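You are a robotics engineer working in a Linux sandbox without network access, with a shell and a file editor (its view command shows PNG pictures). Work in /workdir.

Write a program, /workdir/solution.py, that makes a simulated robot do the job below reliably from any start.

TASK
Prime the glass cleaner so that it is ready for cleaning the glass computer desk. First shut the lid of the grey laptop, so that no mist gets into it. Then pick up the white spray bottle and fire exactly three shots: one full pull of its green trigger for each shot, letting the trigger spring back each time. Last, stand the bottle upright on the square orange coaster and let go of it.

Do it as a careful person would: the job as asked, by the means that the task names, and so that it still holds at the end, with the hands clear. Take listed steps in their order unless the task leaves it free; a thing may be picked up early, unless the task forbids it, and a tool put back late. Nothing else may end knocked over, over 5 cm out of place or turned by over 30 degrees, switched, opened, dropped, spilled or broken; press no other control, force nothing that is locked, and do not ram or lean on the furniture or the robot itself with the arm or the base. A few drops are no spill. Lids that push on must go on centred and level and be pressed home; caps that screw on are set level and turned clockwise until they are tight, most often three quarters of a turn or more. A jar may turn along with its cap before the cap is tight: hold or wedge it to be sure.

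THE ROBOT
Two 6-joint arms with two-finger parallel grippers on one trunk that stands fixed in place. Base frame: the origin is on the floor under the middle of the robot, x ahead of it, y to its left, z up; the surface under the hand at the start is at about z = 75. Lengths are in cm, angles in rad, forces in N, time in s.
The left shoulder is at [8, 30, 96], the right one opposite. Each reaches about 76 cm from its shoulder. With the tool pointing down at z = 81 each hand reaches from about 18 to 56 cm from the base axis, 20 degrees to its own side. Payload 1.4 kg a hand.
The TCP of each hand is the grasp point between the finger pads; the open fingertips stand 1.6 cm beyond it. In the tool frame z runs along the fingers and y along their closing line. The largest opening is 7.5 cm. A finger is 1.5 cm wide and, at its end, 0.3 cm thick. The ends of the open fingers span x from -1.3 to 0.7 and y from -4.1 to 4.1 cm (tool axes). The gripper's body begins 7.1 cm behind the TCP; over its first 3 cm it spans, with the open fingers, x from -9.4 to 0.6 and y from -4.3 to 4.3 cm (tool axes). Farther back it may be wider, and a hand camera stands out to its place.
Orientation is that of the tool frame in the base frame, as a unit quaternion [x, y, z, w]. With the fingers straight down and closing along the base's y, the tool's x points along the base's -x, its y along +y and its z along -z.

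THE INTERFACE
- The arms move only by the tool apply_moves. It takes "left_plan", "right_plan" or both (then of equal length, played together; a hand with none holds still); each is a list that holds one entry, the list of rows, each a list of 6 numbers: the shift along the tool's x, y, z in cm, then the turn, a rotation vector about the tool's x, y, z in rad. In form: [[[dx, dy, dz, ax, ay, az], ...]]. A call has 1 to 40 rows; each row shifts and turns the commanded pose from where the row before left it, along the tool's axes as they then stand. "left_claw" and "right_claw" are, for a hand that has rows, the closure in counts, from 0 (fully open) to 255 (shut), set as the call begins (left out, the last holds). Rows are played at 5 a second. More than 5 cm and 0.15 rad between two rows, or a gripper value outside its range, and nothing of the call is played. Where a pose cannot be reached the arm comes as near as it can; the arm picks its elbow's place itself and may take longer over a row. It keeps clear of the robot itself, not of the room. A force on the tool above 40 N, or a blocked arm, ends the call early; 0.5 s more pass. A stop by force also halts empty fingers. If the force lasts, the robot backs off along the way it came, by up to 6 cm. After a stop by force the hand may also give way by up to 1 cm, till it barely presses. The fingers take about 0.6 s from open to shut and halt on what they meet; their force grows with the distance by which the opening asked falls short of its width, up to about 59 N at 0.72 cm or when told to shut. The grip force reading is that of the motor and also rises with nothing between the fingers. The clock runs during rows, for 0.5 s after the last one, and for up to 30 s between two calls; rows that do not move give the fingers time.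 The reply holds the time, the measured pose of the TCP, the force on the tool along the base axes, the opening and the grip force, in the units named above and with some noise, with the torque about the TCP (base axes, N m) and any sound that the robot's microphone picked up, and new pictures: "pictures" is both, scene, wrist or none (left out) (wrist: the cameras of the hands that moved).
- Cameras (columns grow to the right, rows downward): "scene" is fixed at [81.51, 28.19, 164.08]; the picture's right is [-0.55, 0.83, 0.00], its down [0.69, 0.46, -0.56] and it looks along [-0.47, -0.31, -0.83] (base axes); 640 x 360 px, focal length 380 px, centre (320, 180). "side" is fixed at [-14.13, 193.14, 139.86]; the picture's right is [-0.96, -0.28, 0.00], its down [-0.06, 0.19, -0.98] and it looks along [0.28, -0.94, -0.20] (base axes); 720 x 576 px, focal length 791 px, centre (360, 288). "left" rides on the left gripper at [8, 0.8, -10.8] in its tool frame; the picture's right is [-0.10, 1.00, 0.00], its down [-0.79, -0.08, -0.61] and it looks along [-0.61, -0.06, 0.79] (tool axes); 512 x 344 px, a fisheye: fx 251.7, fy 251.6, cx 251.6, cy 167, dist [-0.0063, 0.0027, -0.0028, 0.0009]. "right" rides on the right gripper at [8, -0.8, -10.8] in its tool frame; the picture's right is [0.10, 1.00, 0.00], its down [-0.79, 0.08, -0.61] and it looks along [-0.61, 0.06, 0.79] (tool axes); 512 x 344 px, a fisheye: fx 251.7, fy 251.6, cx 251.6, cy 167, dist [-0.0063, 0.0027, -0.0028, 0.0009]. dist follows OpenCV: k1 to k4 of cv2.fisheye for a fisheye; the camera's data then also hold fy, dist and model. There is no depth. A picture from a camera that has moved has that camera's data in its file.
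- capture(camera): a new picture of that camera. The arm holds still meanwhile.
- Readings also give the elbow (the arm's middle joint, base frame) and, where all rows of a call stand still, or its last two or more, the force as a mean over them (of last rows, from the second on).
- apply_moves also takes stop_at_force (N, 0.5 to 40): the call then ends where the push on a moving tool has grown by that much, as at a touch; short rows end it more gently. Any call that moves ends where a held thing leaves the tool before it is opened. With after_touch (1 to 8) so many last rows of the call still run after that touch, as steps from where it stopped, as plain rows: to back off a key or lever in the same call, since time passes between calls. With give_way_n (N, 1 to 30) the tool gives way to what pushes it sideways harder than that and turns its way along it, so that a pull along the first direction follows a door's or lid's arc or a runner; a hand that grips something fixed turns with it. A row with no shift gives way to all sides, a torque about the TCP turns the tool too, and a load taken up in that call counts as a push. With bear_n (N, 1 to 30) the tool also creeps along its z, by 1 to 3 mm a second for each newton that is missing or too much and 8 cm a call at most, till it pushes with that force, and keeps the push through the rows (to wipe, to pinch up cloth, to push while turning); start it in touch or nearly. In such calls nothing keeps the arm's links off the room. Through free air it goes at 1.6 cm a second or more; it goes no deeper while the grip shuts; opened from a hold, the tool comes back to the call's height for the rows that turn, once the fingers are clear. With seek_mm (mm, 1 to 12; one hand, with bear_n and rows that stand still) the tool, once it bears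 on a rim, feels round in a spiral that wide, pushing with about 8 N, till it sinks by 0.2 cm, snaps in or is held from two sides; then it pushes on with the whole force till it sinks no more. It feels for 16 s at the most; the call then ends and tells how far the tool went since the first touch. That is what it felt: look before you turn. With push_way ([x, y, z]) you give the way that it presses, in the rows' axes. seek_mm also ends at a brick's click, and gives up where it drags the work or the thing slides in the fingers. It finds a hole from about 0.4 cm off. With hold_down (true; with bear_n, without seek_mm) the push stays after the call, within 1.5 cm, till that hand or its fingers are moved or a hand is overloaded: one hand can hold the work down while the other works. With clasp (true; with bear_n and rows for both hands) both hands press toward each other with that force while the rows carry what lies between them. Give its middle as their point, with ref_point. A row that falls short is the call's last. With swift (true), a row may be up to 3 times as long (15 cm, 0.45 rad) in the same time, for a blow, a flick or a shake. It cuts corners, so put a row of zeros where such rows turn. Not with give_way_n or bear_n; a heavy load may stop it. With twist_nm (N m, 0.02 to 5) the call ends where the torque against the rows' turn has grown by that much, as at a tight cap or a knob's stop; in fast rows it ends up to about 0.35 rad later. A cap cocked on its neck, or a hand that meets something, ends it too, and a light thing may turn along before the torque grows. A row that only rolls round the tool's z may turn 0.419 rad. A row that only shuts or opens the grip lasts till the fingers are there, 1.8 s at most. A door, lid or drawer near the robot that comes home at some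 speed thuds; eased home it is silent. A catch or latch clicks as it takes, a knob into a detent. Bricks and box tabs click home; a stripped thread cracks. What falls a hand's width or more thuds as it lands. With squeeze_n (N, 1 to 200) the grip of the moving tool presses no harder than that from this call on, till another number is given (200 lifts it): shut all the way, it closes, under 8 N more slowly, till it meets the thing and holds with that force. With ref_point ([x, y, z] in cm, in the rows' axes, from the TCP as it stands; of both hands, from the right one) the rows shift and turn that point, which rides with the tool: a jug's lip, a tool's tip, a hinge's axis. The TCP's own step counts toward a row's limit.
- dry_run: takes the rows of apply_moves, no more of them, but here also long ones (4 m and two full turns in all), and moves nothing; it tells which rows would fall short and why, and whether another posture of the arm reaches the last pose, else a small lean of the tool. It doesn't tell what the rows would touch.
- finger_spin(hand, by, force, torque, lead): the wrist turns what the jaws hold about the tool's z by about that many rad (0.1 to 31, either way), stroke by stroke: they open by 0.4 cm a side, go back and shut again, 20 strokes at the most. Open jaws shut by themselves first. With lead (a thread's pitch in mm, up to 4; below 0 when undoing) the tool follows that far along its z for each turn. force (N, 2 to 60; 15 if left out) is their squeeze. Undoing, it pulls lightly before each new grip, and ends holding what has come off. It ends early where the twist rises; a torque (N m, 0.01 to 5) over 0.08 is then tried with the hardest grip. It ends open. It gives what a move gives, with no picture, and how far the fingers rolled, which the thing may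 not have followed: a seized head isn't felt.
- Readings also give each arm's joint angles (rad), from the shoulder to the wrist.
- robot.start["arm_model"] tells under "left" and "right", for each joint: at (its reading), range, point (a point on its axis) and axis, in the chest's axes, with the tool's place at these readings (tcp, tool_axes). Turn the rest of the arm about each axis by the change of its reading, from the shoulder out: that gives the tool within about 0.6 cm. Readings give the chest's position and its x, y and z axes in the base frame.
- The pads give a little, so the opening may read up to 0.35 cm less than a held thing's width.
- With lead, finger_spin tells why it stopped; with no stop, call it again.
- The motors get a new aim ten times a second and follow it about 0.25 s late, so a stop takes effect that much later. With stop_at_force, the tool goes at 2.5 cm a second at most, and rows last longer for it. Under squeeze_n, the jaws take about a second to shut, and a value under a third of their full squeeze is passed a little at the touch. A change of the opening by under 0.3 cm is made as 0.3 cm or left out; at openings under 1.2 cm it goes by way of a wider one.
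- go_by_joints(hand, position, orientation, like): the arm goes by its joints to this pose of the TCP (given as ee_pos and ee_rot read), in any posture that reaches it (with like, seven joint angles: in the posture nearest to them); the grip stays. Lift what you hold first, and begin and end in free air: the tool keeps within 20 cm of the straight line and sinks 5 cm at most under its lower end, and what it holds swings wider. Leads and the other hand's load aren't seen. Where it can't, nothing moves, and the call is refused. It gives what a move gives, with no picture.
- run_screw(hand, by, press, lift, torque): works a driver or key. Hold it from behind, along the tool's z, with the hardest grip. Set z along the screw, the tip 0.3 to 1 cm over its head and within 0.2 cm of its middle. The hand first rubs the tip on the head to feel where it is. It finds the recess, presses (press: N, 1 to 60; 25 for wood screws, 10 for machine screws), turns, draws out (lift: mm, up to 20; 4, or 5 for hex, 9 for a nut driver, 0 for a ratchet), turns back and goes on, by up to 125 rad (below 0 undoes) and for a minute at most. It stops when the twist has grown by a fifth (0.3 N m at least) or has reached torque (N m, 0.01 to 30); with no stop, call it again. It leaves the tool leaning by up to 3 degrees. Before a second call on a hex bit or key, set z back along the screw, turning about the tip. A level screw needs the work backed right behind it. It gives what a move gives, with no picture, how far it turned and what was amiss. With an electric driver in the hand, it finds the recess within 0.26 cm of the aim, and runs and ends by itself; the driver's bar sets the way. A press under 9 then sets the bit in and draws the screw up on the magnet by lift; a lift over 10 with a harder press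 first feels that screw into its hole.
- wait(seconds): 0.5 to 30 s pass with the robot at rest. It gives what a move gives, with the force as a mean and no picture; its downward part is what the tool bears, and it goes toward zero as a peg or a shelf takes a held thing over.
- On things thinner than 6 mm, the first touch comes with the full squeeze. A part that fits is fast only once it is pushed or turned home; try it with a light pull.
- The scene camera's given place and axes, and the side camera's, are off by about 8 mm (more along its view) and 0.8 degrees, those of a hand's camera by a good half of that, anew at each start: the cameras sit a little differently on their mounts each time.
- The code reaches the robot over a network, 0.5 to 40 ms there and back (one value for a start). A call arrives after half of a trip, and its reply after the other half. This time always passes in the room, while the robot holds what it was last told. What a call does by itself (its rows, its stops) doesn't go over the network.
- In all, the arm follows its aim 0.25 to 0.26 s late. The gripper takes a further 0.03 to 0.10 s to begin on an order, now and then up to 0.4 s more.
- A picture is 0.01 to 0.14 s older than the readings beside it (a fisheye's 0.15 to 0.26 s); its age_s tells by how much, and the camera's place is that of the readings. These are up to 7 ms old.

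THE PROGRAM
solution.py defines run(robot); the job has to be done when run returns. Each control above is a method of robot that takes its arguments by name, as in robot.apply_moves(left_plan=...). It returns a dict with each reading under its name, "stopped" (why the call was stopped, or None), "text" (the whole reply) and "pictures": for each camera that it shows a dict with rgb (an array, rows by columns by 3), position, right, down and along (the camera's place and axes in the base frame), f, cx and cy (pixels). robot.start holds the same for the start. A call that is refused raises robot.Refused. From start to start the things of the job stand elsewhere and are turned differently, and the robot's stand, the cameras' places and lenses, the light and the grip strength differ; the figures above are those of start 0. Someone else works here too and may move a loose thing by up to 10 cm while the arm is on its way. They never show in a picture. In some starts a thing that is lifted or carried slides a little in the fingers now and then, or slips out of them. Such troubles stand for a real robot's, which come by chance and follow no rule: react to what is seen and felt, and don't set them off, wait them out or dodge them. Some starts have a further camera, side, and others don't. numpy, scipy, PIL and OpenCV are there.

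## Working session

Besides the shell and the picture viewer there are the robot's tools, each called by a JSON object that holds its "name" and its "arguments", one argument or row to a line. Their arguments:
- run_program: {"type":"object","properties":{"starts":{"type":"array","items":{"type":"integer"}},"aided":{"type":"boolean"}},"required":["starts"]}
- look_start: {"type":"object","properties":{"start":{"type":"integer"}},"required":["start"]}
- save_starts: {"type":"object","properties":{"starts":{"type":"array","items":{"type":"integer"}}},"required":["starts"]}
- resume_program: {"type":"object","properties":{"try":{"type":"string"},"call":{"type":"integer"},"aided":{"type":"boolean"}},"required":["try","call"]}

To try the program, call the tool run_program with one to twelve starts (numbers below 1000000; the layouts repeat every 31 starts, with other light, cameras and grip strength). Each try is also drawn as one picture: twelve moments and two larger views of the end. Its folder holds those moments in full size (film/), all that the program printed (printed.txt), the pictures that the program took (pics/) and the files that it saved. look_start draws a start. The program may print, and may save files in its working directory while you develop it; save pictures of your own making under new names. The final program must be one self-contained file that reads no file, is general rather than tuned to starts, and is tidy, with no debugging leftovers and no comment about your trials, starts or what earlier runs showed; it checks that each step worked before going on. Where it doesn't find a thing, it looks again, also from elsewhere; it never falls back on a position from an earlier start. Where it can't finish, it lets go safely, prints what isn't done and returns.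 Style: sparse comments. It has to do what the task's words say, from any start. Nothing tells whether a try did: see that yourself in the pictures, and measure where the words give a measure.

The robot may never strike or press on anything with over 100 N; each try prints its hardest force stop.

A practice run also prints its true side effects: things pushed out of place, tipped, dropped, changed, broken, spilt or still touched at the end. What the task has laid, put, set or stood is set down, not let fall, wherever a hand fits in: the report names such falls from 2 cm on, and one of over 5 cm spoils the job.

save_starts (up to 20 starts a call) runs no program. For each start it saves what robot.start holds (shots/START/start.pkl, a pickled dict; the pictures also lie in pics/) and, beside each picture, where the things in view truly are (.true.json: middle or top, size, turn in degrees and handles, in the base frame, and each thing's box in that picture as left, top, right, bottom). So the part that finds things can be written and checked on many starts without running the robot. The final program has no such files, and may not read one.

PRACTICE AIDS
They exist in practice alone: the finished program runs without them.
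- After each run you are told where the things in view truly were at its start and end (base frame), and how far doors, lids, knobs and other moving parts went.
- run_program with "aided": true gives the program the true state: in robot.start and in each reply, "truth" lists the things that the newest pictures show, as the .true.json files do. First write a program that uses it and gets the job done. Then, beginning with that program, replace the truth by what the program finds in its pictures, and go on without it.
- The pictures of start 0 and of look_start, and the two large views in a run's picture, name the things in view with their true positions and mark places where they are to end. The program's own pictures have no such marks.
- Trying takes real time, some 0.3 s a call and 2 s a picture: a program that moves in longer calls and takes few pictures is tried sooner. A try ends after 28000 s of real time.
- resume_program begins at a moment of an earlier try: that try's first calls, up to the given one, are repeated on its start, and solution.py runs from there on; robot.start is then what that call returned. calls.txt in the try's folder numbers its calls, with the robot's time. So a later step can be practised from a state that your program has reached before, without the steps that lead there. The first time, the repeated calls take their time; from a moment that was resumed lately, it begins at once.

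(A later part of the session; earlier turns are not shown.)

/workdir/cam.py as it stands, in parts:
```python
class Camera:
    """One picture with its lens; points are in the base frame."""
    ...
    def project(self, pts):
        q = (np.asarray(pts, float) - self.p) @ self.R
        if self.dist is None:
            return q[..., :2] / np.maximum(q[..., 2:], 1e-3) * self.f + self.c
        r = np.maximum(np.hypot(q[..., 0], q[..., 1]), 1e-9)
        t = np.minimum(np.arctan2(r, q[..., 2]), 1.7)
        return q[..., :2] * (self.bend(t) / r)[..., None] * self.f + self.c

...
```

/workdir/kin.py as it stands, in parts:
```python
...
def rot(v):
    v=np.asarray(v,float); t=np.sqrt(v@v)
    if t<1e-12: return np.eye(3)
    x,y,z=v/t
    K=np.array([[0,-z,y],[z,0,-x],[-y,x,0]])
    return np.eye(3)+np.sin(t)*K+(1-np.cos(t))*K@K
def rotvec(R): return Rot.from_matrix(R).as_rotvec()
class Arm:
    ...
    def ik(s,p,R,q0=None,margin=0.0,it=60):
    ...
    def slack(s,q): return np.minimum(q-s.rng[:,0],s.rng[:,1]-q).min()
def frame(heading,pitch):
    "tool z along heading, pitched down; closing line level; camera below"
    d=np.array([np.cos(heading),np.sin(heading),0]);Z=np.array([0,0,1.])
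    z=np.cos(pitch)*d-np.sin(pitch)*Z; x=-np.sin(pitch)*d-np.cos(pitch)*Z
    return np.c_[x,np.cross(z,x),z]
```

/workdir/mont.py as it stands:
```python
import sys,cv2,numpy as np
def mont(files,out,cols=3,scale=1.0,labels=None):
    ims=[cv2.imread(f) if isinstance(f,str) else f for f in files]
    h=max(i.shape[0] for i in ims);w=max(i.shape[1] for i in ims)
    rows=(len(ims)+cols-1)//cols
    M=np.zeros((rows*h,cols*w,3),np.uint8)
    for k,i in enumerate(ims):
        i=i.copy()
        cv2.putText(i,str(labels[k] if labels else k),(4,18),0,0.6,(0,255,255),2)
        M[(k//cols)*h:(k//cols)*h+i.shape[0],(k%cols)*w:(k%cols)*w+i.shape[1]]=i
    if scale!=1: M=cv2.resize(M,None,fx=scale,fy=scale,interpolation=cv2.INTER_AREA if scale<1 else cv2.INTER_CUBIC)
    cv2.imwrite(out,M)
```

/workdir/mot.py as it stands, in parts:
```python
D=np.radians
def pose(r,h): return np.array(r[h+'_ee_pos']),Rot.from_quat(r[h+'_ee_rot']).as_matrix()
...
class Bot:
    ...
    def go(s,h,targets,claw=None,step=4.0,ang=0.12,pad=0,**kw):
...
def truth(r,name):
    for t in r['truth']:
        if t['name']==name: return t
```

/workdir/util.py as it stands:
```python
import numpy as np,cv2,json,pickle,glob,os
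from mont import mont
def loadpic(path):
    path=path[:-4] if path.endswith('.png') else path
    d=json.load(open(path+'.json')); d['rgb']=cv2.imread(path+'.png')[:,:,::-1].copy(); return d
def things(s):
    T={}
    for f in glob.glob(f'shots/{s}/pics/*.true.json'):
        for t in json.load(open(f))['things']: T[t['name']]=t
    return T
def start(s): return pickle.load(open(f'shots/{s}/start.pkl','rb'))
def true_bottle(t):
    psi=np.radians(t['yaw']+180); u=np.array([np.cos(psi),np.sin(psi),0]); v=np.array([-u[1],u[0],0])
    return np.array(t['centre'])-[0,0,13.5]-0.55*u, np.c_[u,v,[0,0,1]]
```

View /workdir/v/a.png

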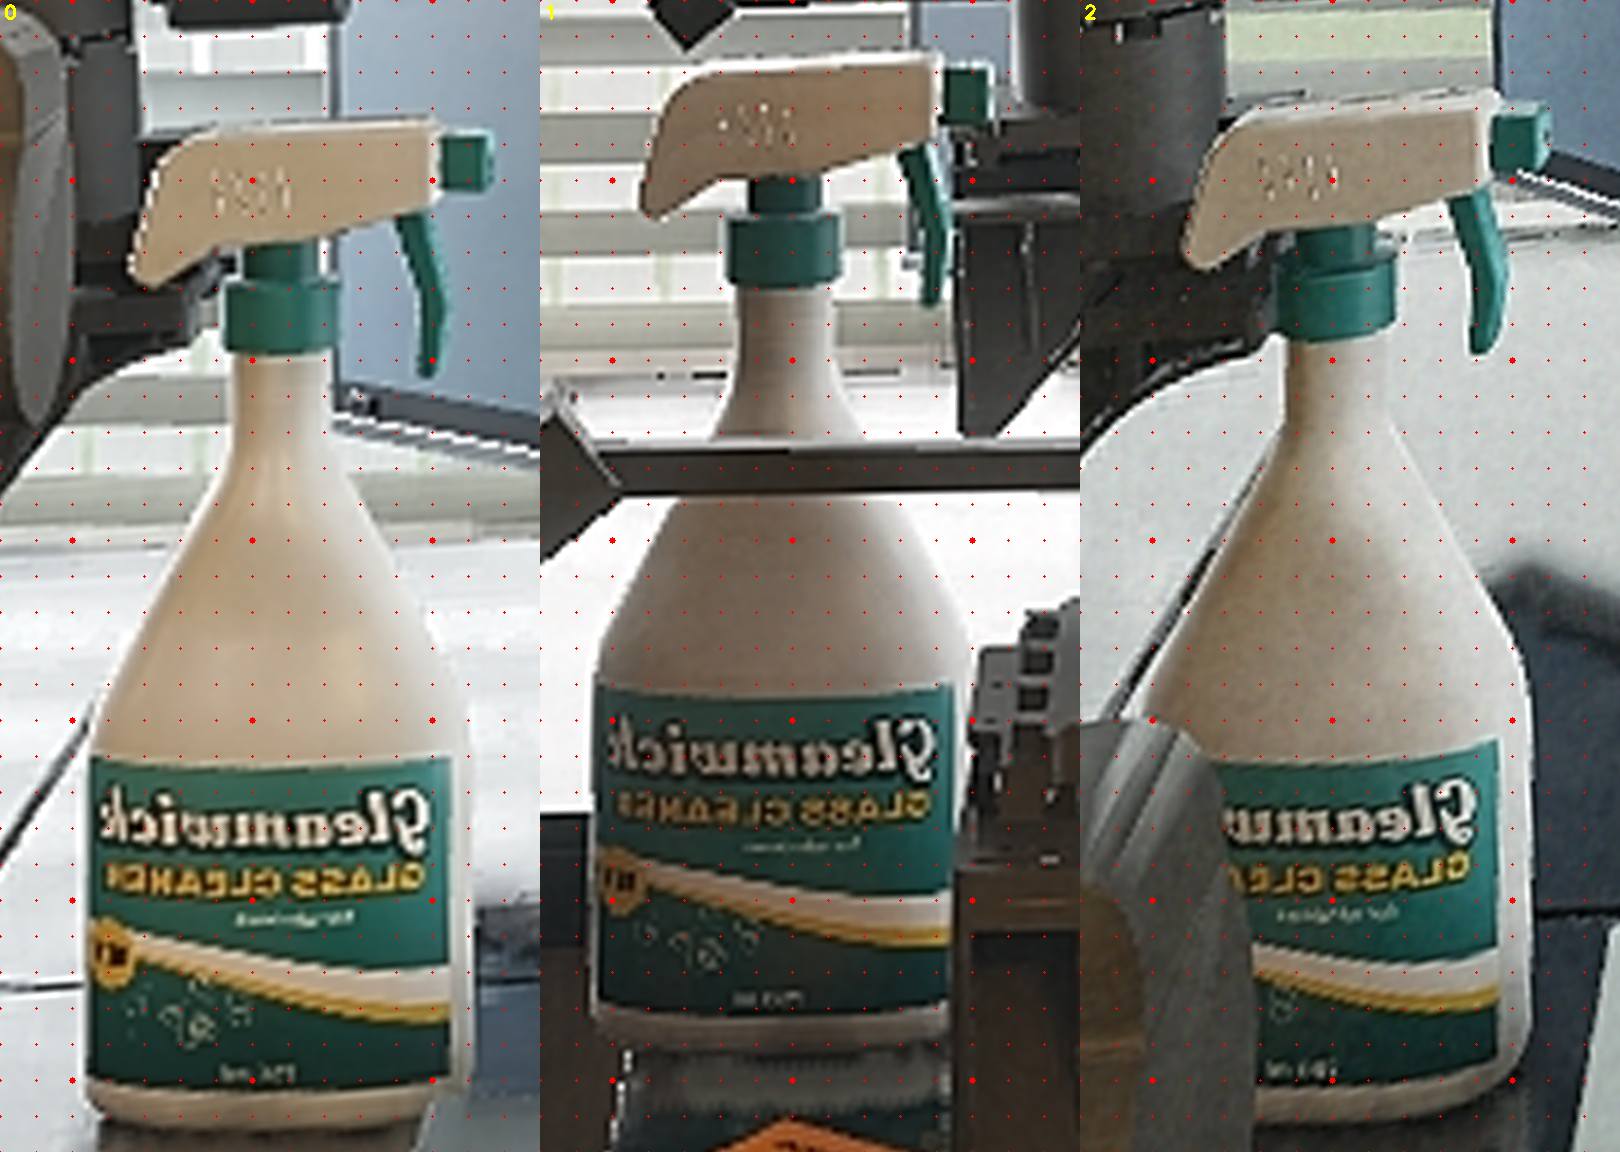

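View /workdir/v/b.png

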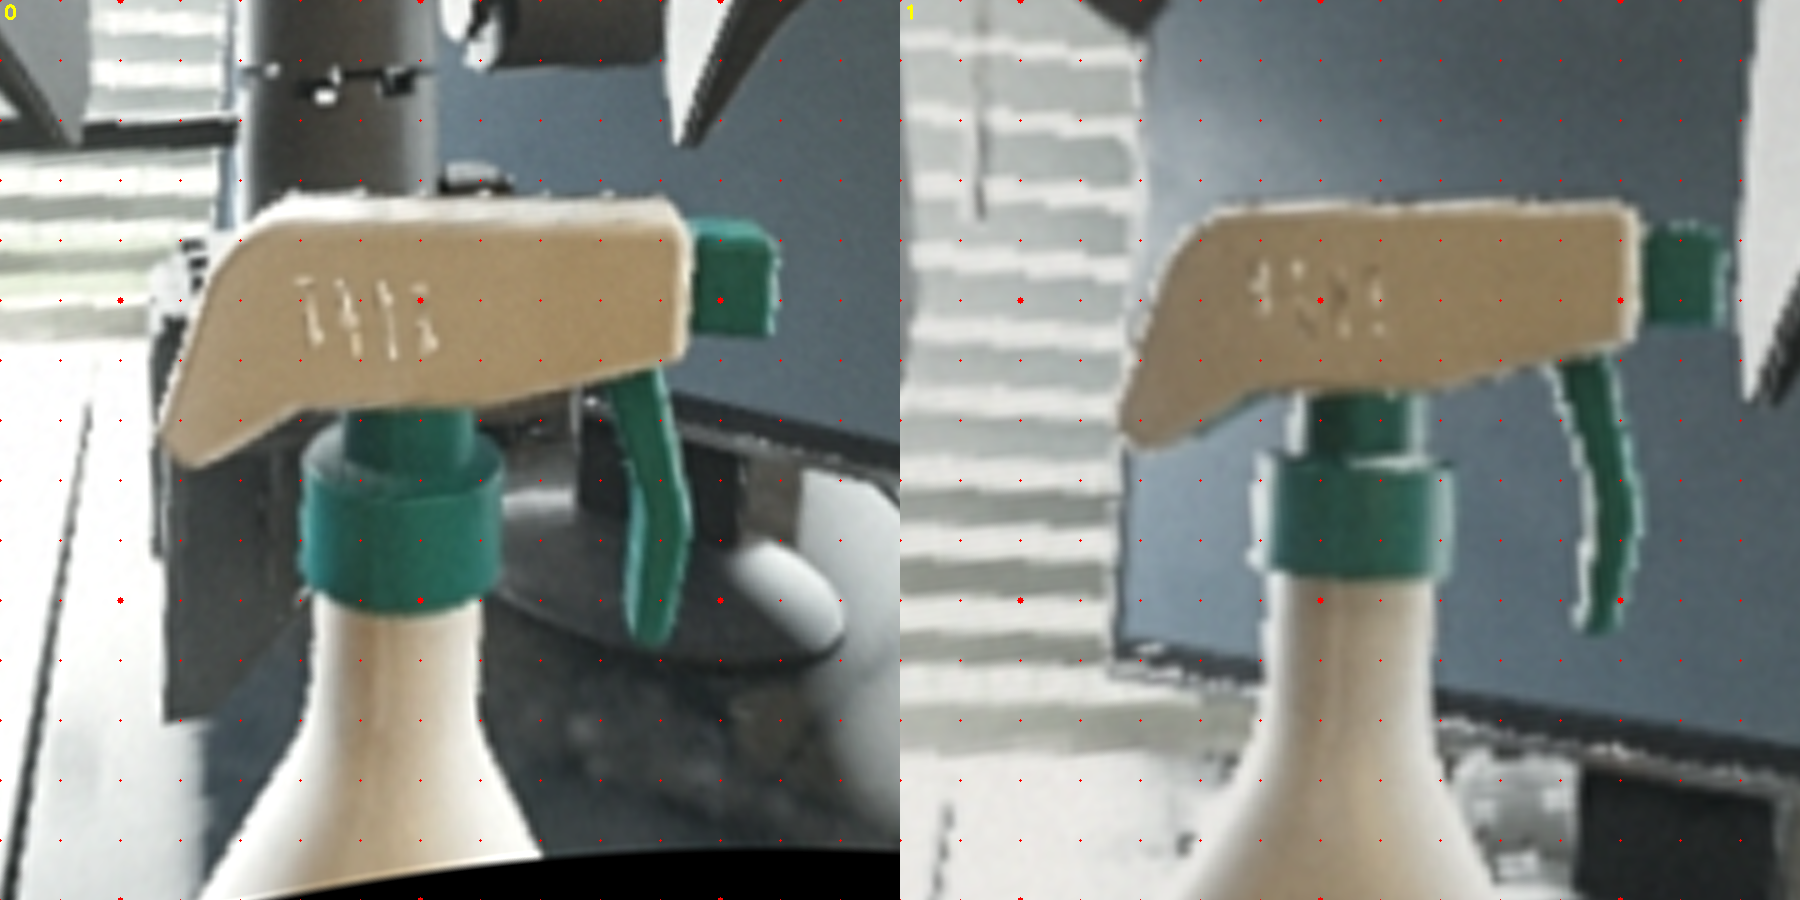

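```bash
cd /workdir; cat > bot0.py <<'E'
from scipy.spatial import ConvexHull
WHITE,TEAL,PRINT=1,2,3
PAR=dict(cr=1.6,c0=20.8,c1=22.7,sr=1.0,nr=1.35,hw=1.3,zw=0.85,z0=24.95,z1=26.6,zu=5.85,tw=0.7,
 t0u=3.65,t1u=4.35,t1z=22.0,t2u=4.0,t2z=19.9,tt=0.35,
 h0u=-3.75,h0z=23.5,h1u=-3.5,h1z=23.1,h2u=-1.4,h2z=23.95,h3u=0.85,h3z=23.95,h4u=4.42,h4z=24.75,h5z=26.9,h6u=-2.05,h7u=-2.75,h7z=26.4,
 a0=4.9,b0=2.55,a1=5.25,b1=2.9,a2=5.1,b2=2.85,a3=4.2,b3=2.6,a4=2.6,b4=1.9,a5=1.6,b5=1.45,lz0=1.0,lz1=10.0,lu=4.85,ex=2.3)
def ring(a,b,z,n=20,ex=2.0):
    t=np.arange(n)*2*np.pi/n
    c,s=np.cos(t),np.sin(t)
    return np.c_[a*np.sign(c)*np.abs(c)**(2/ex),b*np.sign(s)*np.abs(s)**(2/ex),np.full(n,z)]
def slab(outline,half):
    return np.array([[u,v,z] for u,z in outline for v in(-half,half)])
def bottle_parts(P):
    g=type('o',(),P)
    R=[ring(g.a0,g.b0,0,24,g.ex),ring(g.a1,g.b1,0.8,24,g.ex),ring(g.a1,g.b1,10.3,24,g.ex),ring(g.a2,g.b2,11.6,24,g.ex),ring(g.a3,g.b3,13.7,24,g.ex),ring(g.a4,g.b4,16.5,24),ring(g.a5,g.b5,18.2,24),ring(g.nr,g.nr,19.2,24),ring(g.nr,g.nr,g.c0,24)]
    parts=[(WHITE,np.vstack(R[0:5]))]+[(WHITE,np.vstack(R[i:i+2])) for i in range(4,8)]
    parts+=[(TEAL,np.vstack([ring(g.cr,g.cr,g.c0),ring(g.cr,g.cr,g.c1)])),
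      (TEAL,np.vstack([ring(g.sr,g.sr,g.c1,12),ring(g.sr,g.sr,24.2,12)])),
      (TEAL,slab([(4.3,g.z0),(g.zu,g.z0),(g.zu,g.z1),(4.3,g.z1)],g.zw)),
      (TEAL,slab([(g.t0u-g.tt,24.8),(g.t0u+g.tt,24.8),(g.t1u+g.tt,g.t1z),(g.t1u-g.tt,g.t1z)],g.tw)),
      (TEAL,slab([(g.t1u-g.tt,g.t1z),(g.t1u+g.tt,g.t1z),(g.t2u+g.tt*.75,g.t2z),(g.t2u-g.tt*.75,g.t2z)],g.tw)),
      (WHITE,slab([(g.h2u,g.h2z),(g.h3u,g.h3z),(g.h4u,g.h4z),(g.h4u,g.h5z),(g.h6u,27.0),(g.h7u,g.h7z)],g.hw)),
      (WHITE,slab([(g.h0u,g.h0z),(g.h1u,g.h1z),(g.h2u,g.h2z),(g.h7u+.5,g.h7z),(g.h7u,g.h7z)],g.hw))]
    return parts
E
cat > vis0.py <<'E'
class Model:
    def __init__(s,P):
        s.P=P;s.parts=bottle_parts(P)
        s.kind=np.array([k for k,_ in s.parts])
        s.planes=[];E=[]
        for k,v in s.parts:
            h=ConvexHull(v)
            s.planes.append(np.unique(h.equations.round(6),axis=0))
            for i,(tri,nb) in enumerate(zip(h.simplices,h.neighbors)):
                for j in range(3):
                    if nb[j]>i and h.equations[i,:3]@h.equations[nb[j],:3]<0.99999:
                        E.append([v[tri[j-1]],v[tri[j-2]],h.equations[i,:3],h.equations[nb[j],:3]])
        s.edges=np.array(E)
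        g=type('o',(),P)
        t=ring(g.nr,g.nr,g.c0); L=[np.stack([t,np.roll(t,1,0)],1)]
        u=np.linspace(-g.lu,g.lu,13); v=g.b1*(1-np.abs(u/g.a1)**g.ex)**(1/g.ex)
        for sg in(1,-1):
            c=np.vstack([np.c_[u,sg*v,0*u+g.lz0],np.c_[u,sg*v,0*u+g.lz1][::-1]])
            L.append(np.stack([c,np.roll(c,1,0)],1))
        s.lines=np.vstack(L)
    def cast(s,eye,d):
        best=np.full(len(d),np.inf);part=np.full(len(d),-1)
        for i,pl in enumerate(s.planes):
            den=d@pl[:,:3].T; t=-(pl[:,:3]@eye+pl[:,3])/np.where(np.abs(den)<1e-9,1e-9,den)
            a=np.where(den<0,t,-np.inf).max(1);b=np.where(den>=0,t,np.inf).min(1)
            hit=(a<b)&(a>0)&(a<best); best[hit]=a[hit];part[hit]=i
        kind=np.where(part<0,0,s.kind[part])
        q=eye+d*np.where(part<0,0,best)[:,None]
        kind[(part==0)&(np.abs(q[:,0])<s.P['lu'])&(q[:,2]>s.P['lz0'])&(q[:,2]<s.P['lz1'])]=PRINT
        return kind,best,part
    def contour(s,eye,step):
        E=s.edges;w=E[:,0]-eye
        sil=((w*E[:,2]).sum(1)*(w*E[:,3]).sum(1))<0
        seg=np.vstack([E[sil,:2],s.lines])
        L=np.linalg.norm(seg[:,1]-seg[:,0],axis=1)
        n=np.maximum(1,np.round(L/step/np.where(seg[:,:,2].min(1)<18,2,1))).astype(int)
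        idx=np.repeat(np.arange(len(seg)),n); f=(np.concatenate([np.arange(k) for k in n])+0.5)/n[idx]
        p=seg[idx,0]+(seg[idx,1]-seg[idx,0])*f[:,None]
        d=p-eye; dist=np.linalg.norm(d,axis=1); d/=dist[:,None]
        nr=np.cross(d,seg[idx,1]-seg[idx,0]); ln=np.linalg.norm(nr,axis=1); nr/=ln[:,None]+1e-9
        wt=np.minimum(1,ln/n[idx]/step)
        a=p+0.06*nr-eye;b=p-0.06*nr-eye
        ka,da,_=s.cast(eye,a/np.linalg.norm(a,axis=1)[:,None]);kb,db,_=s.cast(eye,b/np.linalg.norm(b,axis=1)[:,None])
        ok=(ka!=kb)&(np.minimum(da,db)>dist-1.2)
        nr=np.where((ka>kb)[:,None],-nr,nr)
        return p[ok],nr[ok],np.maximum(ka,kb)[ok],np.minimum(ka,kb)[ok],wt[ok]
def tealness(rgb):
    r,g,b=np.moveaxis(rgb.astype(np.float32),-1,0)
    m=np.minimum(g,0.5*(g+b))-np.maximum(0,b-g)
    return np.clip((m-r)/(m+r+25),0,0.35)/0.35
def sample(img,px):
    px=px.astype(np.float32)
    return cv2.remap(img,px[...,0],px[...,1],cv2.INTER_LINEAR,borderMode=cv2.BORDER_REPLICATE)
def find_edges(cam,P,N,inner,reach):
    a=cam.project(P); n=cam.project(P+0.05*N)-a; scale=np.linalg.norm(n,axis=1)/0.05; n/=scale[:,None]*0.05
    s=np.arange(-reach-2,reach+2.01,0.5)
    px=a[:,None]+n[:,None]*s[:,None]
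    col=sample(cam.smooth,px); teal=sample(cam.teal,px)
    grad=np.linalg.norm(col[:,5:-3]-col[:,3:-5],axis=2)/(25+0.15*(col[:,5:-3]+col[:,3:-5]).sum(2)/2)
    drop=teal[:,:-8]-teal[:,8:]
    s=s[4:-4]
    peak=np.zeros_like(grad,bool); peak[:,1:-1]=(grad[:,1:-1]>=grad[:,:-2])&(grad[:,1:-1]>grad[:,2:])
    q=np.where((inner>=TEAL)[:,None],np.clip(drop/0.6,0,1)*np.minimum(1,grad/0.25+0.3),np.minimum(1,grad/0.7)*(1-teal[:,:-8]))
    q=q*peak
    k=(q*np.exp(-0.5*(s/reach)**2*1.5)).argmax(1).clip(1,len(s)-2); i=np.arange(len(k))
    g0,g1,g2=grad[i,k-1],grad[i,k],grad[i,k+1]
    off=s[k]+0.5*np.clip(0.5*(g0-g2)/np.minimum(g0-2*g1+g2,-1e-6),-1,1)
    inside=(a[:,0]>3)&(a[:,0]<cam.w-4)&(a[:,1]>3)&(a[:,1]<cam.h-4)
    return a,n,off,q[i,k]*inside,scale
def prep(cam):
    cam.smooth=cv2.GaussianBlur(cam.rgb.astype(np.float32),(0,0),0.6); cam.teal=tealness(cam.smooth); return cam
PIV=np.array([0,0,22.])
def refine(M,cam,o,R,sig,reaches=(12,9,6,4,3,2,2),prior=None):
    o0,R0=prior or (o,R)
    for reach in reaches:
        eye=R.T@(cam.p-o); dist=np.linalg.norm(eye-PIV)
        p,nr,inner,outer,wt=M.contour(eye,max(0.25,2*dist/cam.f[0]))
        P=o+p@R.T;N=nr@R.T
        a,n,off,q,scale=find_edges(cam,P,N,inner,reach)
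        c=o+R@PIV
        J=np.c_[N,np.cross(P-c,N)]*scale[:,None]
        e=np.r_[c-(o0+R0@PIV),rotvec(R@R0.T)]; W=np.diag(1/np.array(sig)**2)
        x=np.zeros(6);base=q*wt*np.where(inner==TEAL,1,0.4)
        for it in range(6):
            r=off-J@x; w=base/(1+(r/(0.25*reach+0.2))**2)**2*0.5
            H=J.T@(J*w[:,None])+W
            x=np.linalg.solve(H,J.T@(w*off)-W@e)
        R=rot(x[3:])@R;o=c+x[:3]-R@PIV
    return o,R,dict(a=a,n=n,off=off-J@x,q=q,inner=inner,p=p,nr=nr,w=w,H=H,J=J,scale=scale)
def draw(cam,M,o,R,size=420,zc=20,half=11):
    eye=R.T@(cam.p-o)
    p,nr,inner,outer,wt=M.contour(eye,0.25)
    c=cam.project(o+R@[0.5,0,zc]); rad=half*cam.f[0]/np.linalg.norm(eye-[0,0,zc]); k=size/2/rad
    A=np.array([[k,0,size/2-k*c[0]],[0,k,size/2-k*c[1]]])
    im=cv2.warpAffine(cam.rgb[:,:,::-1],A,(size,size),flags=cv2.INTER_CUBIC)
    for x,i in zip(cam.project(o+p@R.T)@A[:,:2].T+A[:,2],inner):
        cv2.circle(im,(int(round(x[0])),int(round(x[1]))),1,[(255,0,0),(0,0,255),(0,255,255)][i-1],-1)
    return im
E
cat > t1.py <<'E'
from util import *
from kin import *
for f in('cam','bot0','vis0'): exec(open(f+'.py').read())
import time
M=Model(PAR);ims=[];lab=[]
for s in (3,1,9,17,19,22):
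    o,R=true_bottle(things(s)['spray bottle']); c=prep(Camera(start(s)['pictures']['side']))
    t=time.time();o1,R1,I=refine(M,c,o,R,[1.5]*3+[0.02]*3);print(s,(o1-o+(R1-R)@PIV).round(2),np.degrees(rotvec(R1@R.T)).round(1),time.time()-t)
    ims.append(draw(c,M,o1,R1,zc=14,half=15));lab.append(s)
o,R=true_bottle(things(3)['spray bottle'])
for n in('002_left','003_left','005_left','006_left','007_left','013_left','010_right','012_right','014_right'):
    c=prep(Camera(loadpic('runs/004_start3/pics/'+n)))
    o1,R1,I=refine(M,c,o,R,[1.5]*3+[0.08]*3,(20,16,12,9,6,4,3,2,2));print(n,(o1-o+(R1-R)@PIV).round(2),np.degrees(rotvec(R1@R.T)).round(1))
    ims.append(draw(c,M,o1,R1,half=9));lab.append(n)
mont(ims,'v/a.png',5,0.92,lab)
E
python3 t1.py
```

```text
3 [ 0.26 -0.53  0.5 ] [ 0.7 -0.7 -0. ] 0.04527401924133301
1 [0.68 0.03 0.21] [-0.3 -0.6  0. ] 0.043564796447753906
9 [ 0.16 -0.02  0.41] [-0.7 -0.4  0.5] 0.04327130317687988
17 [-0.83  0.25 -0.36] [-0.1 -0.5  0.6] 0.04346108436584473
19 [-1.07  0.32  0.2 ] [-0.3  0.8  0.3] 0.045043230056762695
22 [ 0.77 -0.36  0.58] [-0.3 -0.2  0.1] 0.04491400718688965
002_left [-0.19  0.82 -0.23] [ 2.   2.5 -1.8]
003_left [-0.44  0.34 -0.2 ] [ 2.2  2.6 -2.9]
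005_left [ 0.53 -0.3  -0.37] [2.1 2.5 4.1]
006_left [ 0.49 -0.39  0.22] [2.9 2.  3.8]
007_left [ 0.12 -0.56  0.12] [1.6 2.3 1.2]
013_left [ 0.58 -0.2  -0.34] [1.1 2.6 0.6]
010_right [-0.85  0.91 -0.86] [ 0.6  0.5 -0.2]
012_right [-0.27  0.07 -1.22] [ 2.1 -0.7  1.2]
014_right [-0.18 -0.16 -0.97] [-0.5 -2.4 -0.5]
```

View /workdir/v/a.png

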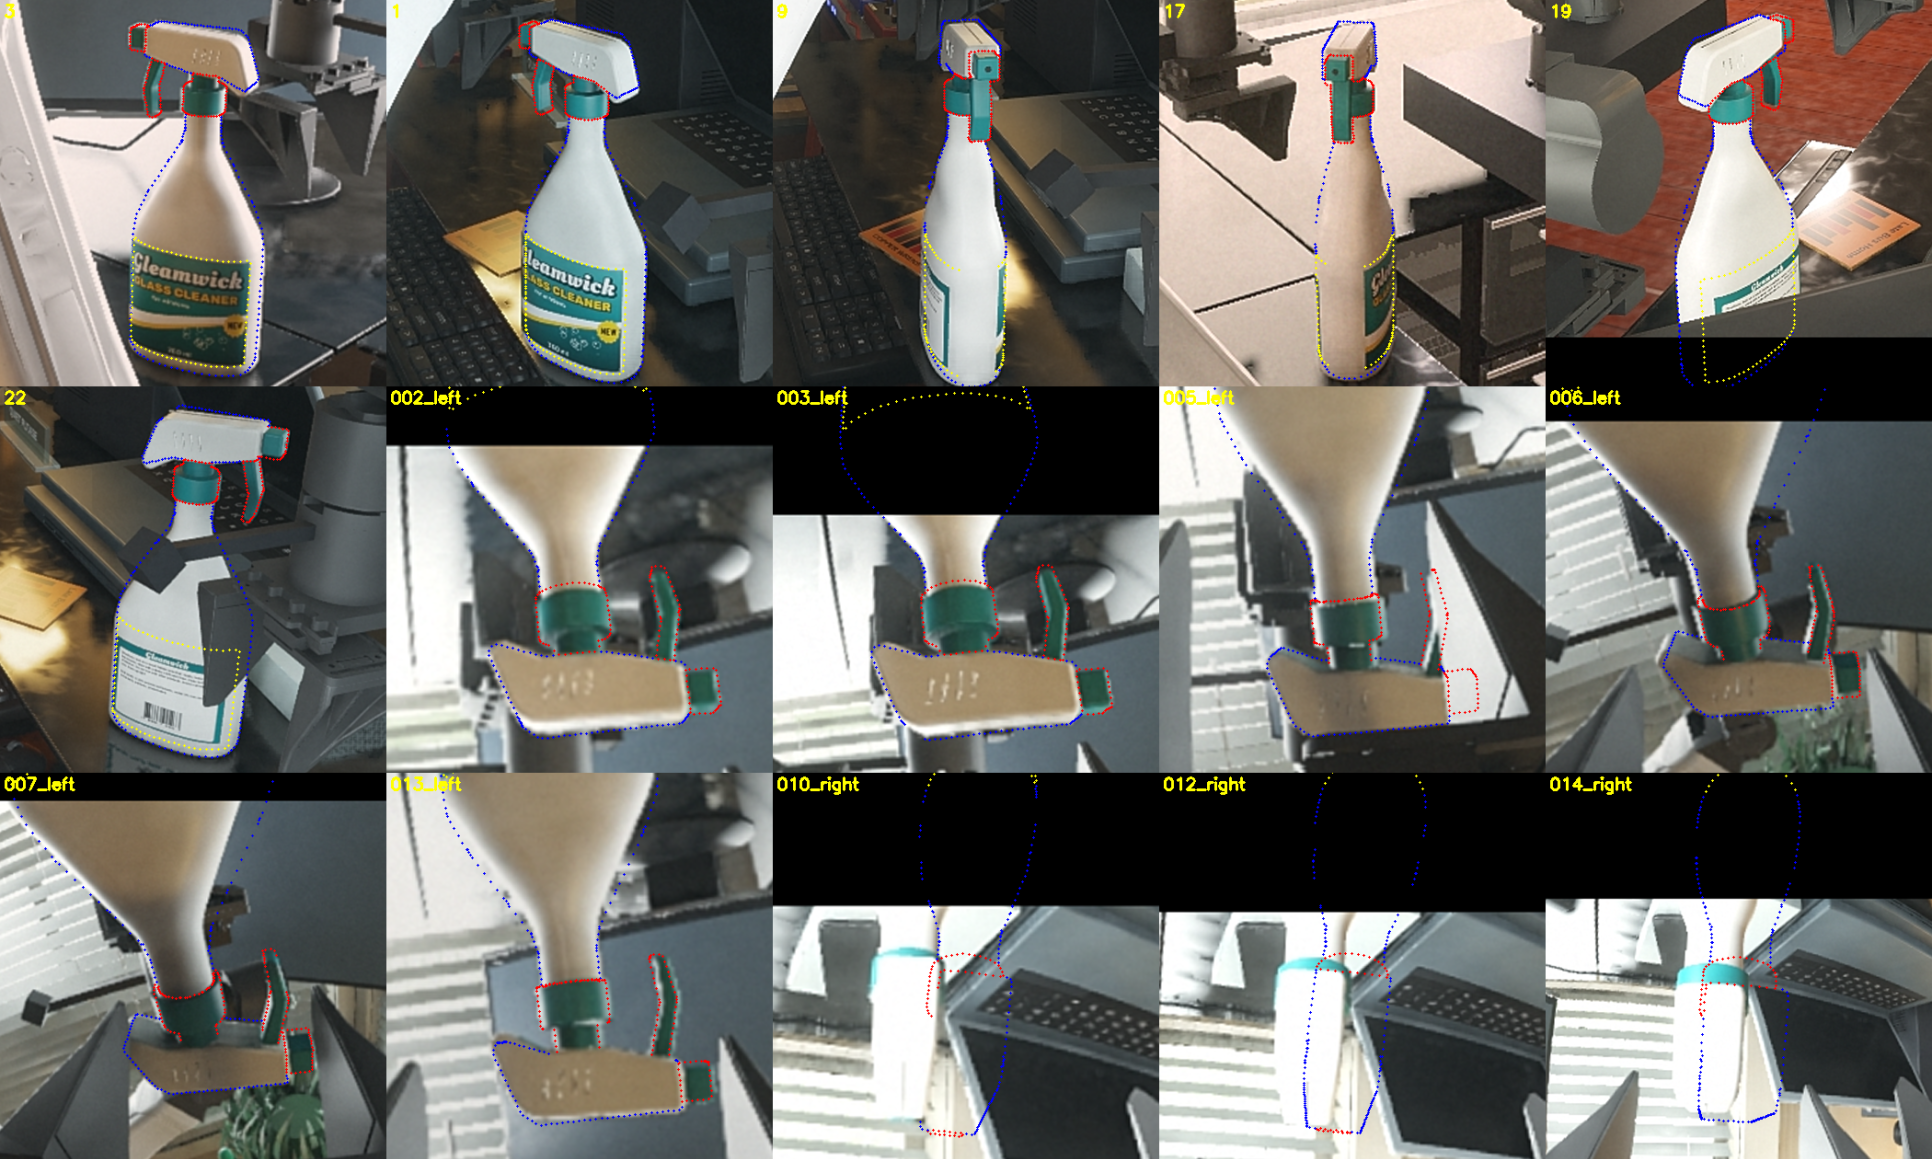

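```bash
cd /workdir; cat > e3.py <<'E'
def run(robot):
    b=Bot(robot)
    import pickle
    log=[]
    def shot(h):
        p=b.r['pictures'][h]; log.append(dict(h=h,pic=p,pose=pose(b.r,h),cmd=b.cmd[h],q=b.r[h+'_joint angles'],gap=b.r[h+'_finger_gap']))
    t=truth(robot.start,'spray bottle'); psi=D(t['yaw']+180)
    u=np.array([np.cos(psi),np.sin(psi),0]); v=np.array([-u[1],u[0],0]); Z=np.array([0,0,1.])
    o=np.array(t['centre'])*[1,1,0]+75*Z-0.3*u
    for h,sg in(('left',1),('right',-1)):
        arm=Arm(robot.start,h)
        p=b.cmd[h][0]
        home=([26,33*sg,108],frame(D(-45*sg),D(55)))
        b.go(h,[([p[0]-4,p[1]+4*sg,100],frame(0,D(70))),([30,34*sg,108],frame(0,D(50))),home],pictures='wrist',pad=3);shot(h)
        rad=np.arctan2(o[1]-30*sg,o[0]-6)
        for dh,pit,back,up in((0,55,14,33),(0,40,9,22),(-45,40,8,26),(45,40,8,26),(25,5,9,21),(-25,5,9,21)):
            hd=rad+D(dh); d=np.array([np.cos(hd),np.sin(hd),0])
            tgt=(o-back*d+up*Z,frame(hd,D(pit)))
            q,e=arm.ik(*tgt)
            if e>0.1 or arm.slack(q)<0.05: continue
            cur=b.cmd[h]
            b.go(h,[(cur[0]-4*cur[1][:,2]+2*Z,cur[1]),(tgt[0]-4*tgt[1][:,2]+2*Z,tgt[1]),tgt],pictures='wrist',pad=3);shot(h)
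        cur=b.cmd[h]
        b.go(h,[(cur[0]-4*cur[1][:,2]+4*Z,cur[1]),([32,25*sg,112],frame(D(-20*sg),D(25)))],pictures='wrist',pad=3);shot(h)
        b.go(h,[b.cmd[h]],claw=170,pictures='wrist',pad=5);shot(h)
        b.go(h,[([26,38*sg,108],frame(D(0*sg),D(55)))],claw=0)
    pickle.dump(dict(log=log,start={k:v for k,v in robot.start.items() if k!='pictures'}),open('log.pkl','wb'))
E
sed -i 's/^        print(h,.t./        if getattr(s,"verbose",0) or s.r["stopped"]: print(h,"t"/' mot.py; cat kin.py mot.py e3.py > solution.py
```

```text
(no output)
```

{"name": "run_program", "arguments": {
  "starts": [2,8,12,16,17,27],
  "aided": true
}}

```text
start 2: the program ran to its end; ended at 25 s after 20 calls; force stops 0; side effects: none; picture: runs/005_start2/film.png
truly, at the start (base frame, cm): laptop lid middle [74.7, 9.7, 90.0], turned to 60.0 degrees (shut 0.0, open 115.0); spray bottle middle [48.7, -4.1, 88.5], turned 109.0 degrees; spray bottle trigger middle [49.8, -7.6, 97.5], turned to -0.0 degrees (shut 0.0, open 20.0); band coaster middle [44.7, 14.5, 75.2], turned -15.0 degrees; keyboard middle [39.0, 19.5, 66.9], turned -89.0 degrees; keyboard tray middle [41.8, 13.0, 65.2], slid to 21.0 (shut 0.0, open 24.0); computer mouse middle [37.5, -10.5, 67.5], turned -70.0 degrees; desk sign middle [63.5, 46.0, 78.1], turned -94.0 degrees; note block middle [71.0, -16.0, 77.0], turned -93.0 degrees; laptop stand middle [68.0, 9.5, 76.5], turned -90.0 degrees; laptop middle [69.0, 9.7, 78.9], turned -90.0 degrees; mobile phone middle [74.0, -18.0, 79.4], turned -75.0 degrees; monitor middle [68.0, -56.0, 96.2], turned -137.0 degrees; computer middle [81.5, 42.5, 88.1], turned 0.0 degrees; headphones middle [81.5, 43.0, 104.4], turned -20.0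 degrees
truly, at the end (base frame, cm): laptop lid middle [74.7, 9.7, 90.0], turned to 60.0 degrees (shut 0.0, open 115.0); spray bottle middle [48.7, -4.1, 88.5], turned 109.0 degrees; spray bottle trigger middle [49.8, -7.6, 97.5], turned to -0.0 degrees (shut 0.0, open 20.0); band coaster middle [44.7, 14.5, 75.2], turned -15.0 degrees
truly, parts that move: laptop lid turns from 0 (shut) to 115 (open) degrees: 60 at the start, 60 to 60 on the way, 60 at the end; spray bottle trigger turns from 0 (shut) to 20 (open) degrees: -0 at the start, -0 to -0 on the way, -0 at the end; keyboard tray slides from 0 (shut) to 240 (open) mm: 210 at the start, 210 to 210 on the way, 210 at the end

start 8: the program ran to its end; ended at 24 s after 20 calls; force stops 0; side effects: none; picture: runs/005_start8/film.png
truly, at the start (base frame, cm): laptop lid middle [69.7, 14.7, 90.0], turned to 60.0 degrees (shut 0.0, open 115.0); spray bottle middle [44.9, -14.5, 88.5], turned 99.0 degrees; spray bottle trigger middle [45.5, -18.2, 97.5], turned to -0.0 degrees (shut 0.0, open 20.0); band coaster middle [41.9, 11.8, 75.2], turned -26.0 degrees; keyboard middle [34.0, 24.5, 66.9], turned -89.0 degrees; keyboard tray middle [36.8, 18.0, 65.2], slid to 21.0 (shut 0.0, open 24.0); desk sign middle [58.5, 51.0, 78.1], turned -94.0 degrees; laptop middle [64.0, 14.7, 78.9], turned -90.0 degrees; laptop stand middle [63.0, 14.5, 76.5], turned -90.0 degrees; monitor middle [63.0, -51.0, 96.2], turned -137.0 degrees; computer mouse middle [32.5, -5.5, 67.5], turned -70.0 degrees; note block middle [66.0, -11.0, 77.0], turned -93.0 degrees; mobile phone middle [69.0, -13.0, 79.4], turned -75.0 degrees; monitor power button middle [43.5, -66.8, 84.6], slid to -0.0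 (shut 0.0, open 0.2); computer disc tray middle [76.5, 37.5, 95.3], slid to 0.0 (shut 0.0, open 13.5); computer middle [76.5, 47.5, 88.1], turned 0.0 degrees
truly, at the end (base frame, cm): laptop lid middle [69.7, 14.7, 90.0], turned to 60.0 degrees (shut 0.0, open 115.0); spray bottle middle [44.9, -14.5, 88.5], turned 99.0 degrees; spray bottle trigger middle [45.5, -18.2, 97.5], turned to -0.0 degrees (shut 0.0, open 20.0); band coaster middle [41.9, 11.8, 75.2], turned -26.0 degrees; monitor middle [63.0, -51.0, 96.2], turned -137.0 degrees; keyboard middle [34.0, 24.5, 66.9], turned -89.0 degrees
truly, parts that move: laptop lid turns from 0 (shut) to 115 (open) degrees: 60 at the start, 60 to 60 on the way, 60 at the end; spray bottle trigger turns from 0 (shut) to 20 (open) degrees: -0 at the start, -0 to -0 on the way, -0 at the end; keyboard tray slides from 0 (shut) to 240 (open) mm: 210 at the start, 210 to 210 on the way, 210 at the end; monitor power button slides from 0 (shut) to 2 (open) mm: -0 at the start, -0 to -0 on the way, -0 at the end; computer disc tray slides from 0 (shut) to 135 (open) mm: 0 at the start, 0 to 0 on the way, 0 at the end

start 12: the program ran to its end; ended at 25 s after 20 calls; force stops 0; side effects: none; picture: runs/005_start12/film.png
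truly, at the start (base frame, cm): laptop lid middle [74.7, 14.7, 90.0], turned to 60.0 degrees (shut 0.0, open 115.0); spray bottle middle [52.1, -10.1, 88.5], turned 41.0 degrees; spray bottle trigger middle [49.4, -12.5, 97.5], turned to -0.0 degrees (shut 0.0, open 20.0); band coaster middle [44.4, 6.7, 75.2], turned -174.0 degrees; keyboard middle [39.0, 24.5, 66.9], turned -89.0 degrees; keyboard tray middle [41.8, 18.0, 65.2], slid to 21.0 (shut 0.0, open 24.0); computer mouse middle [37.5, -5.5, 67.5], turned -70.0 degrees; desk sign middle [63.5, 51.0, 78.1], turned -94.0 degrees; laptop stand middle [68.0, 14.5, 76.5], turned -90.0 degrees; laptop middle [69.0, 14.7, 78.9], turned -90.0 degrees; monitor middle [68.0, -51.0, 96.2], turned -137.0 degrees; monitor power button middle [48.5, -66.8, 84.6], slid to -0.0 (shut 0.0, open 0.2); note block middle [71.0, -11.0, 77.0], turned -93.0 degrees; mobile phone middle [74.0, -13.0, 79.4], turned -75.0 degrees; glasses case middle [5.0, -53.0, 76.9], turned -90.0 degrees
truly, at the end (base frame, cm): laptop lid middle [74.7, 14.7, 90.0], turned to 60.0 degrees (shut 0.0, open 115.0); spray bottle middle [52.1, -10.1, 88.5], turned 41.0 degrees; spray bottle trigger middle [49.4, -12.5, 97.5], turned to -0.0 degrees (shut 0.0, open 20.0); band coaster middle [44.4, 6.7, 75.2], turned -174.0 degrees; glasses case middle [5.0, -53.0, 76.9], turned -90.0 degrees; keyboard middle [39.0, 24.5, 66.9], turned -89.0 degrees
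truly, parts that move: laptop lid turns from 0 (shut) to 115 (open) degrees: 60 at the start, 60 to 60 on the way, 60 at the end; spray bottle trigger turns from 0 (shut) to 20 (open) degrees: -0 at the start, -0 to -0 on the way, -0 at the end; keyboard tray slides from 0 (shut) to 240 (open) mm: 210 at the start, 210 to 210 on the way, 210 at the end; monitor power button slides from 0 (shut) to 2 (open) mm: -0 at the start, -0 to -0 on the way, -0 at the end

start 16: the program ran to its end; ended at 25 s after 20 calls; force stops 0; side effects: none; picture: runs/005_start16/film.png
truly, at the start (base frame, cm): laptop lid middle [69.7, 14.7, 90.0], turned to 60.0 degrees (shut 0.0, open 115.0); spray bottle middle [44.9, -17.1, 88.5], turned -47.0 degrees; spray bottle trigger middle [42.4, -14.4, 97.5], turned to -0.0 degrees (shut 0.0, open 20.0); band coaster middle [40.6, -1.3, 75.2], turned 109.0 degrees; keyboard middle [34.0, 24.5, 66.9], turned -89.0 degrees; keyboard tray middle [36.8, 18.0, 65.2], slid to 21.0 (shut 0.0, open 24.0); laptop middle [64.0, 14.7, 78.9], turned -90.0 degrees; laptop stand middle [63.0, 14.5, 76.5], turned -90.0 degrees; desk sign middle [58.5, 51.0, 78.1], turned -94.0 degrees; monitor middle [63.0, -51.0, 96.2], turned -137.0 degrees; computer mouse middle [32.5, -5.5, 67.5], turned -70.0 degrees; note block middle [66.0, -11.0, 77.0], turned -93.0 degrees; mobile phone middle [69.0, -13.0, 79.4], turned -75.0 degrees; computer middle [76.5, 47.5, 88.1], turned 0.0 degrees; headphones middle [76.5, 48.0, 104.4], turned -20.0 degrees
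truly, at the end (base frame, cm): laptop lid middle [69.7, 14.7, 90.0], turned to 60.0 degrees (shut 0.0, open 115.0); spray bottle middle [44.9, -17.1, 88.5], turned -47.0 degrees; spray bottle trigger middle [42.4, -14.4, 97.5], turned to -0.0 degrees (shut 0.0, open 20.0); band coaster middle [40.6, -1.3, 75.2], turned 109.0 degrees; monitor middle [63.0, -51.0, 96.2], turned -137.0 degrees; keyboard middle [34.0, 24.5, 66.9], turned -89.0 degrees
truly, parts that move: laptop lid turns from 0 (shut) to 115 (open) degrees: 60 at the start, 60 to 60 on the way, 60 at the end; spray bottle trigger turns from 0 (shut) to 20 (open) degrees: -0 at the start, -0 to -0 on the way, -0 at the end; keyboard tray slides from 0 (shut) to 240 (open) mm: 210 at the start, 210 to 210 on the way, 210 at the end

start 17: the program ran to its end; ended at 25 s after 20 calls; force stops 0; side effects: none; picture: runs/005_start17/film.png
truly, at the start (base frame, cm): laptop lid middle [69.7, 14.7, 90.0], turned to 60.0 degrees (shut 0.0, open 115.0); spray bottle middle [39.7, -13.3, 88.5], turned -131.0 degrees; spray bottle trigger middle [42.1, -10.5, 97.5], turned to -0.0 degrees (shut 0.0, open 20.0); band coaster middle [41.7, 6.5, 75.2], turned -50.0 degrees; keyboard middle [34.0, 24.5, 66.9], turned -89.0 degrees; keyboard tray middle [36.8, 18.0, 65.2], slid to 21.0 (shut 0.0, open 24.0); desk sign middle [58.5, 51.0, 78.1], turned -94.0 degrees; laptop middle [64.0, 14.7, 78.9], turned -90.0 degrees; laptop stand middle [63.0, 14.5, 76.5], turned -90.0 degrees; monitor middle [63.0, -51.0, 96.2], turned -137.0 degrees; computer mouse middle [32.5, -5.5, 67.5], turned -70.0 degrees; note block middle [66.0, -11.0, 77.0], turned -93.0 degrees; mobile phone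 middle [69.0, -13.0, 79.4], turned -75.0 degrees; computer disc tray middle [76.5, 37.5, 95.3], slid to 0.0 (shut 0.0, open 13.5); computer middle [76.5, 47.5, 88.1], turned 0.0 degrees; headphones middle [76.5, 48.0, 104.4], turned -20.0 degrees
truly, at the end (base frame, cm): laptop lid middle [69.7, 14.7, 90.0], turned to 60.0 degrees (shut 0.0, open 115.0); spray bottle middle [39.7, -13.3, 88.5], turned -131.0 degrees; spray bottle trigger middle [42.1, -10.5, 97.5], turned to -0.0 degrees (shut 0.0, open 20.0); band coaster middle [41.7, 6.5, 75.2], turned -50.0 degrees; monitor middle [63.0, -51.0, 96.2], turned -137.0 degrees; keyboard middle [34.0, 24.5, 66.9], turned -89.0 degrees
truly, parts that move: laptop lid turns from 0 (shut) to 115 (open) degrees: 60 at the start, 60 to 60 on the way, 60 at the end; spray bottle trigger turns from 0 (shut) to 20 (open) degrees: -0 at the start, -0 to -0 on the way, -0 at the end; keyboard tray slides from 0 (shut) to 240 (open) mm: 210 at the start, 210 to 210 on the way, 210 at the end; computer disc tray slides from 0 (shut) to 135 (open) mm: 0 at the start, 0 to 0 on the way, 0 at the end

start 27: the program ran to its end; ended at 25 s after 20 calls; force stops 0; side effects: none; picture: runs/005_start27/film.png
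truly, at the start (base frame, cm): laptop lid middle [69.7, 14.7, 90.0], turned to 60.0 degrees (shut 0.0, open 115.0); spray bottle middle [47.5, -15.1, 88.5], turned 176.0 degrees; spray bottle trigger middle [51.2, -15.4, 97.5], turned to -0.0 degrees (shut 0.0, open 20.0); band coaster middle [39.9, 10.3, 75.2], turned -83.0 degrees; keyboard middle [34.0, 24.5, 66.9], turned -89.0 degrees; keyboard tray middle [36.8, 18.0, 65.2], slid to 21.0 (shut 0.0, open 24.0); desk sign middle [58.5, 51.0, 78.1], turned -94.0 degrees; laptop middle [64.0, 14.7, 78.9], turned -90.0 degrees; laptop stand middle [63.0, 14.5, 76.5], turned -90.0 degrees; monitor middle [63.0, -51.0, 96.2], turned -137.0 degrees; computer mouse middle [32.5, -5.5, 67.5], turned -70.0 degrees; note block middle [66.0, -11.0, 77.0], turned -93.0 degrees; mobile phone middle [69.0, -13.0, 79.4], turned -75.0 degrees; monitor power button middle [43.5, -66.8, 84.6], slid to -0.0 (shut 0.0, open 0.2); computer middle [76.5, 47.5, 88.1], turned 0.0 degrees; headphones middle [76.5, 48.0, 104.4], turned -20.0 degrees
truly, at the end (base frame, cm): laptop lid middle [69.7, 14.7, 90.0], turned to 60.0 degrees (shut 0.0, open 115.0); spray bottle middle [47.5, -15.1, 88.5], turned 176.0 degrees; spray bottle trigger middle [51.2, -15.4, 97.5], turned to -0.0 degrees (shut 0.0, open 20.0); band coaster middle [39.9, 10.3, 75.2], turned -83.0 degrees; monitor middle [63.0, -51.0, 96.2], turned -137.0 degrees; keyboard middle [34.0, 24.5, 66.9], turned -89.0 degrees
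truly, parts that move: laptop lid turns from 0 (shut) to 115 (open) degrees: 60 at the start, 60 to 60 on the way, 60 at the end; spray bottle trigger turns from 0 (shut) to 20 (open) degrees: -0 at the start, -0 to -0 on the way, -0 at the end; keyboard tray slides from 0 (shut) to 240 (open) mm: 210 at the start, 210 to 210 on the way, 210 at the end; monitor power button slides from 0 (shut) to 2 (open) mm: -0 at the start, -0 to -0 on the way, -0 at the end
```

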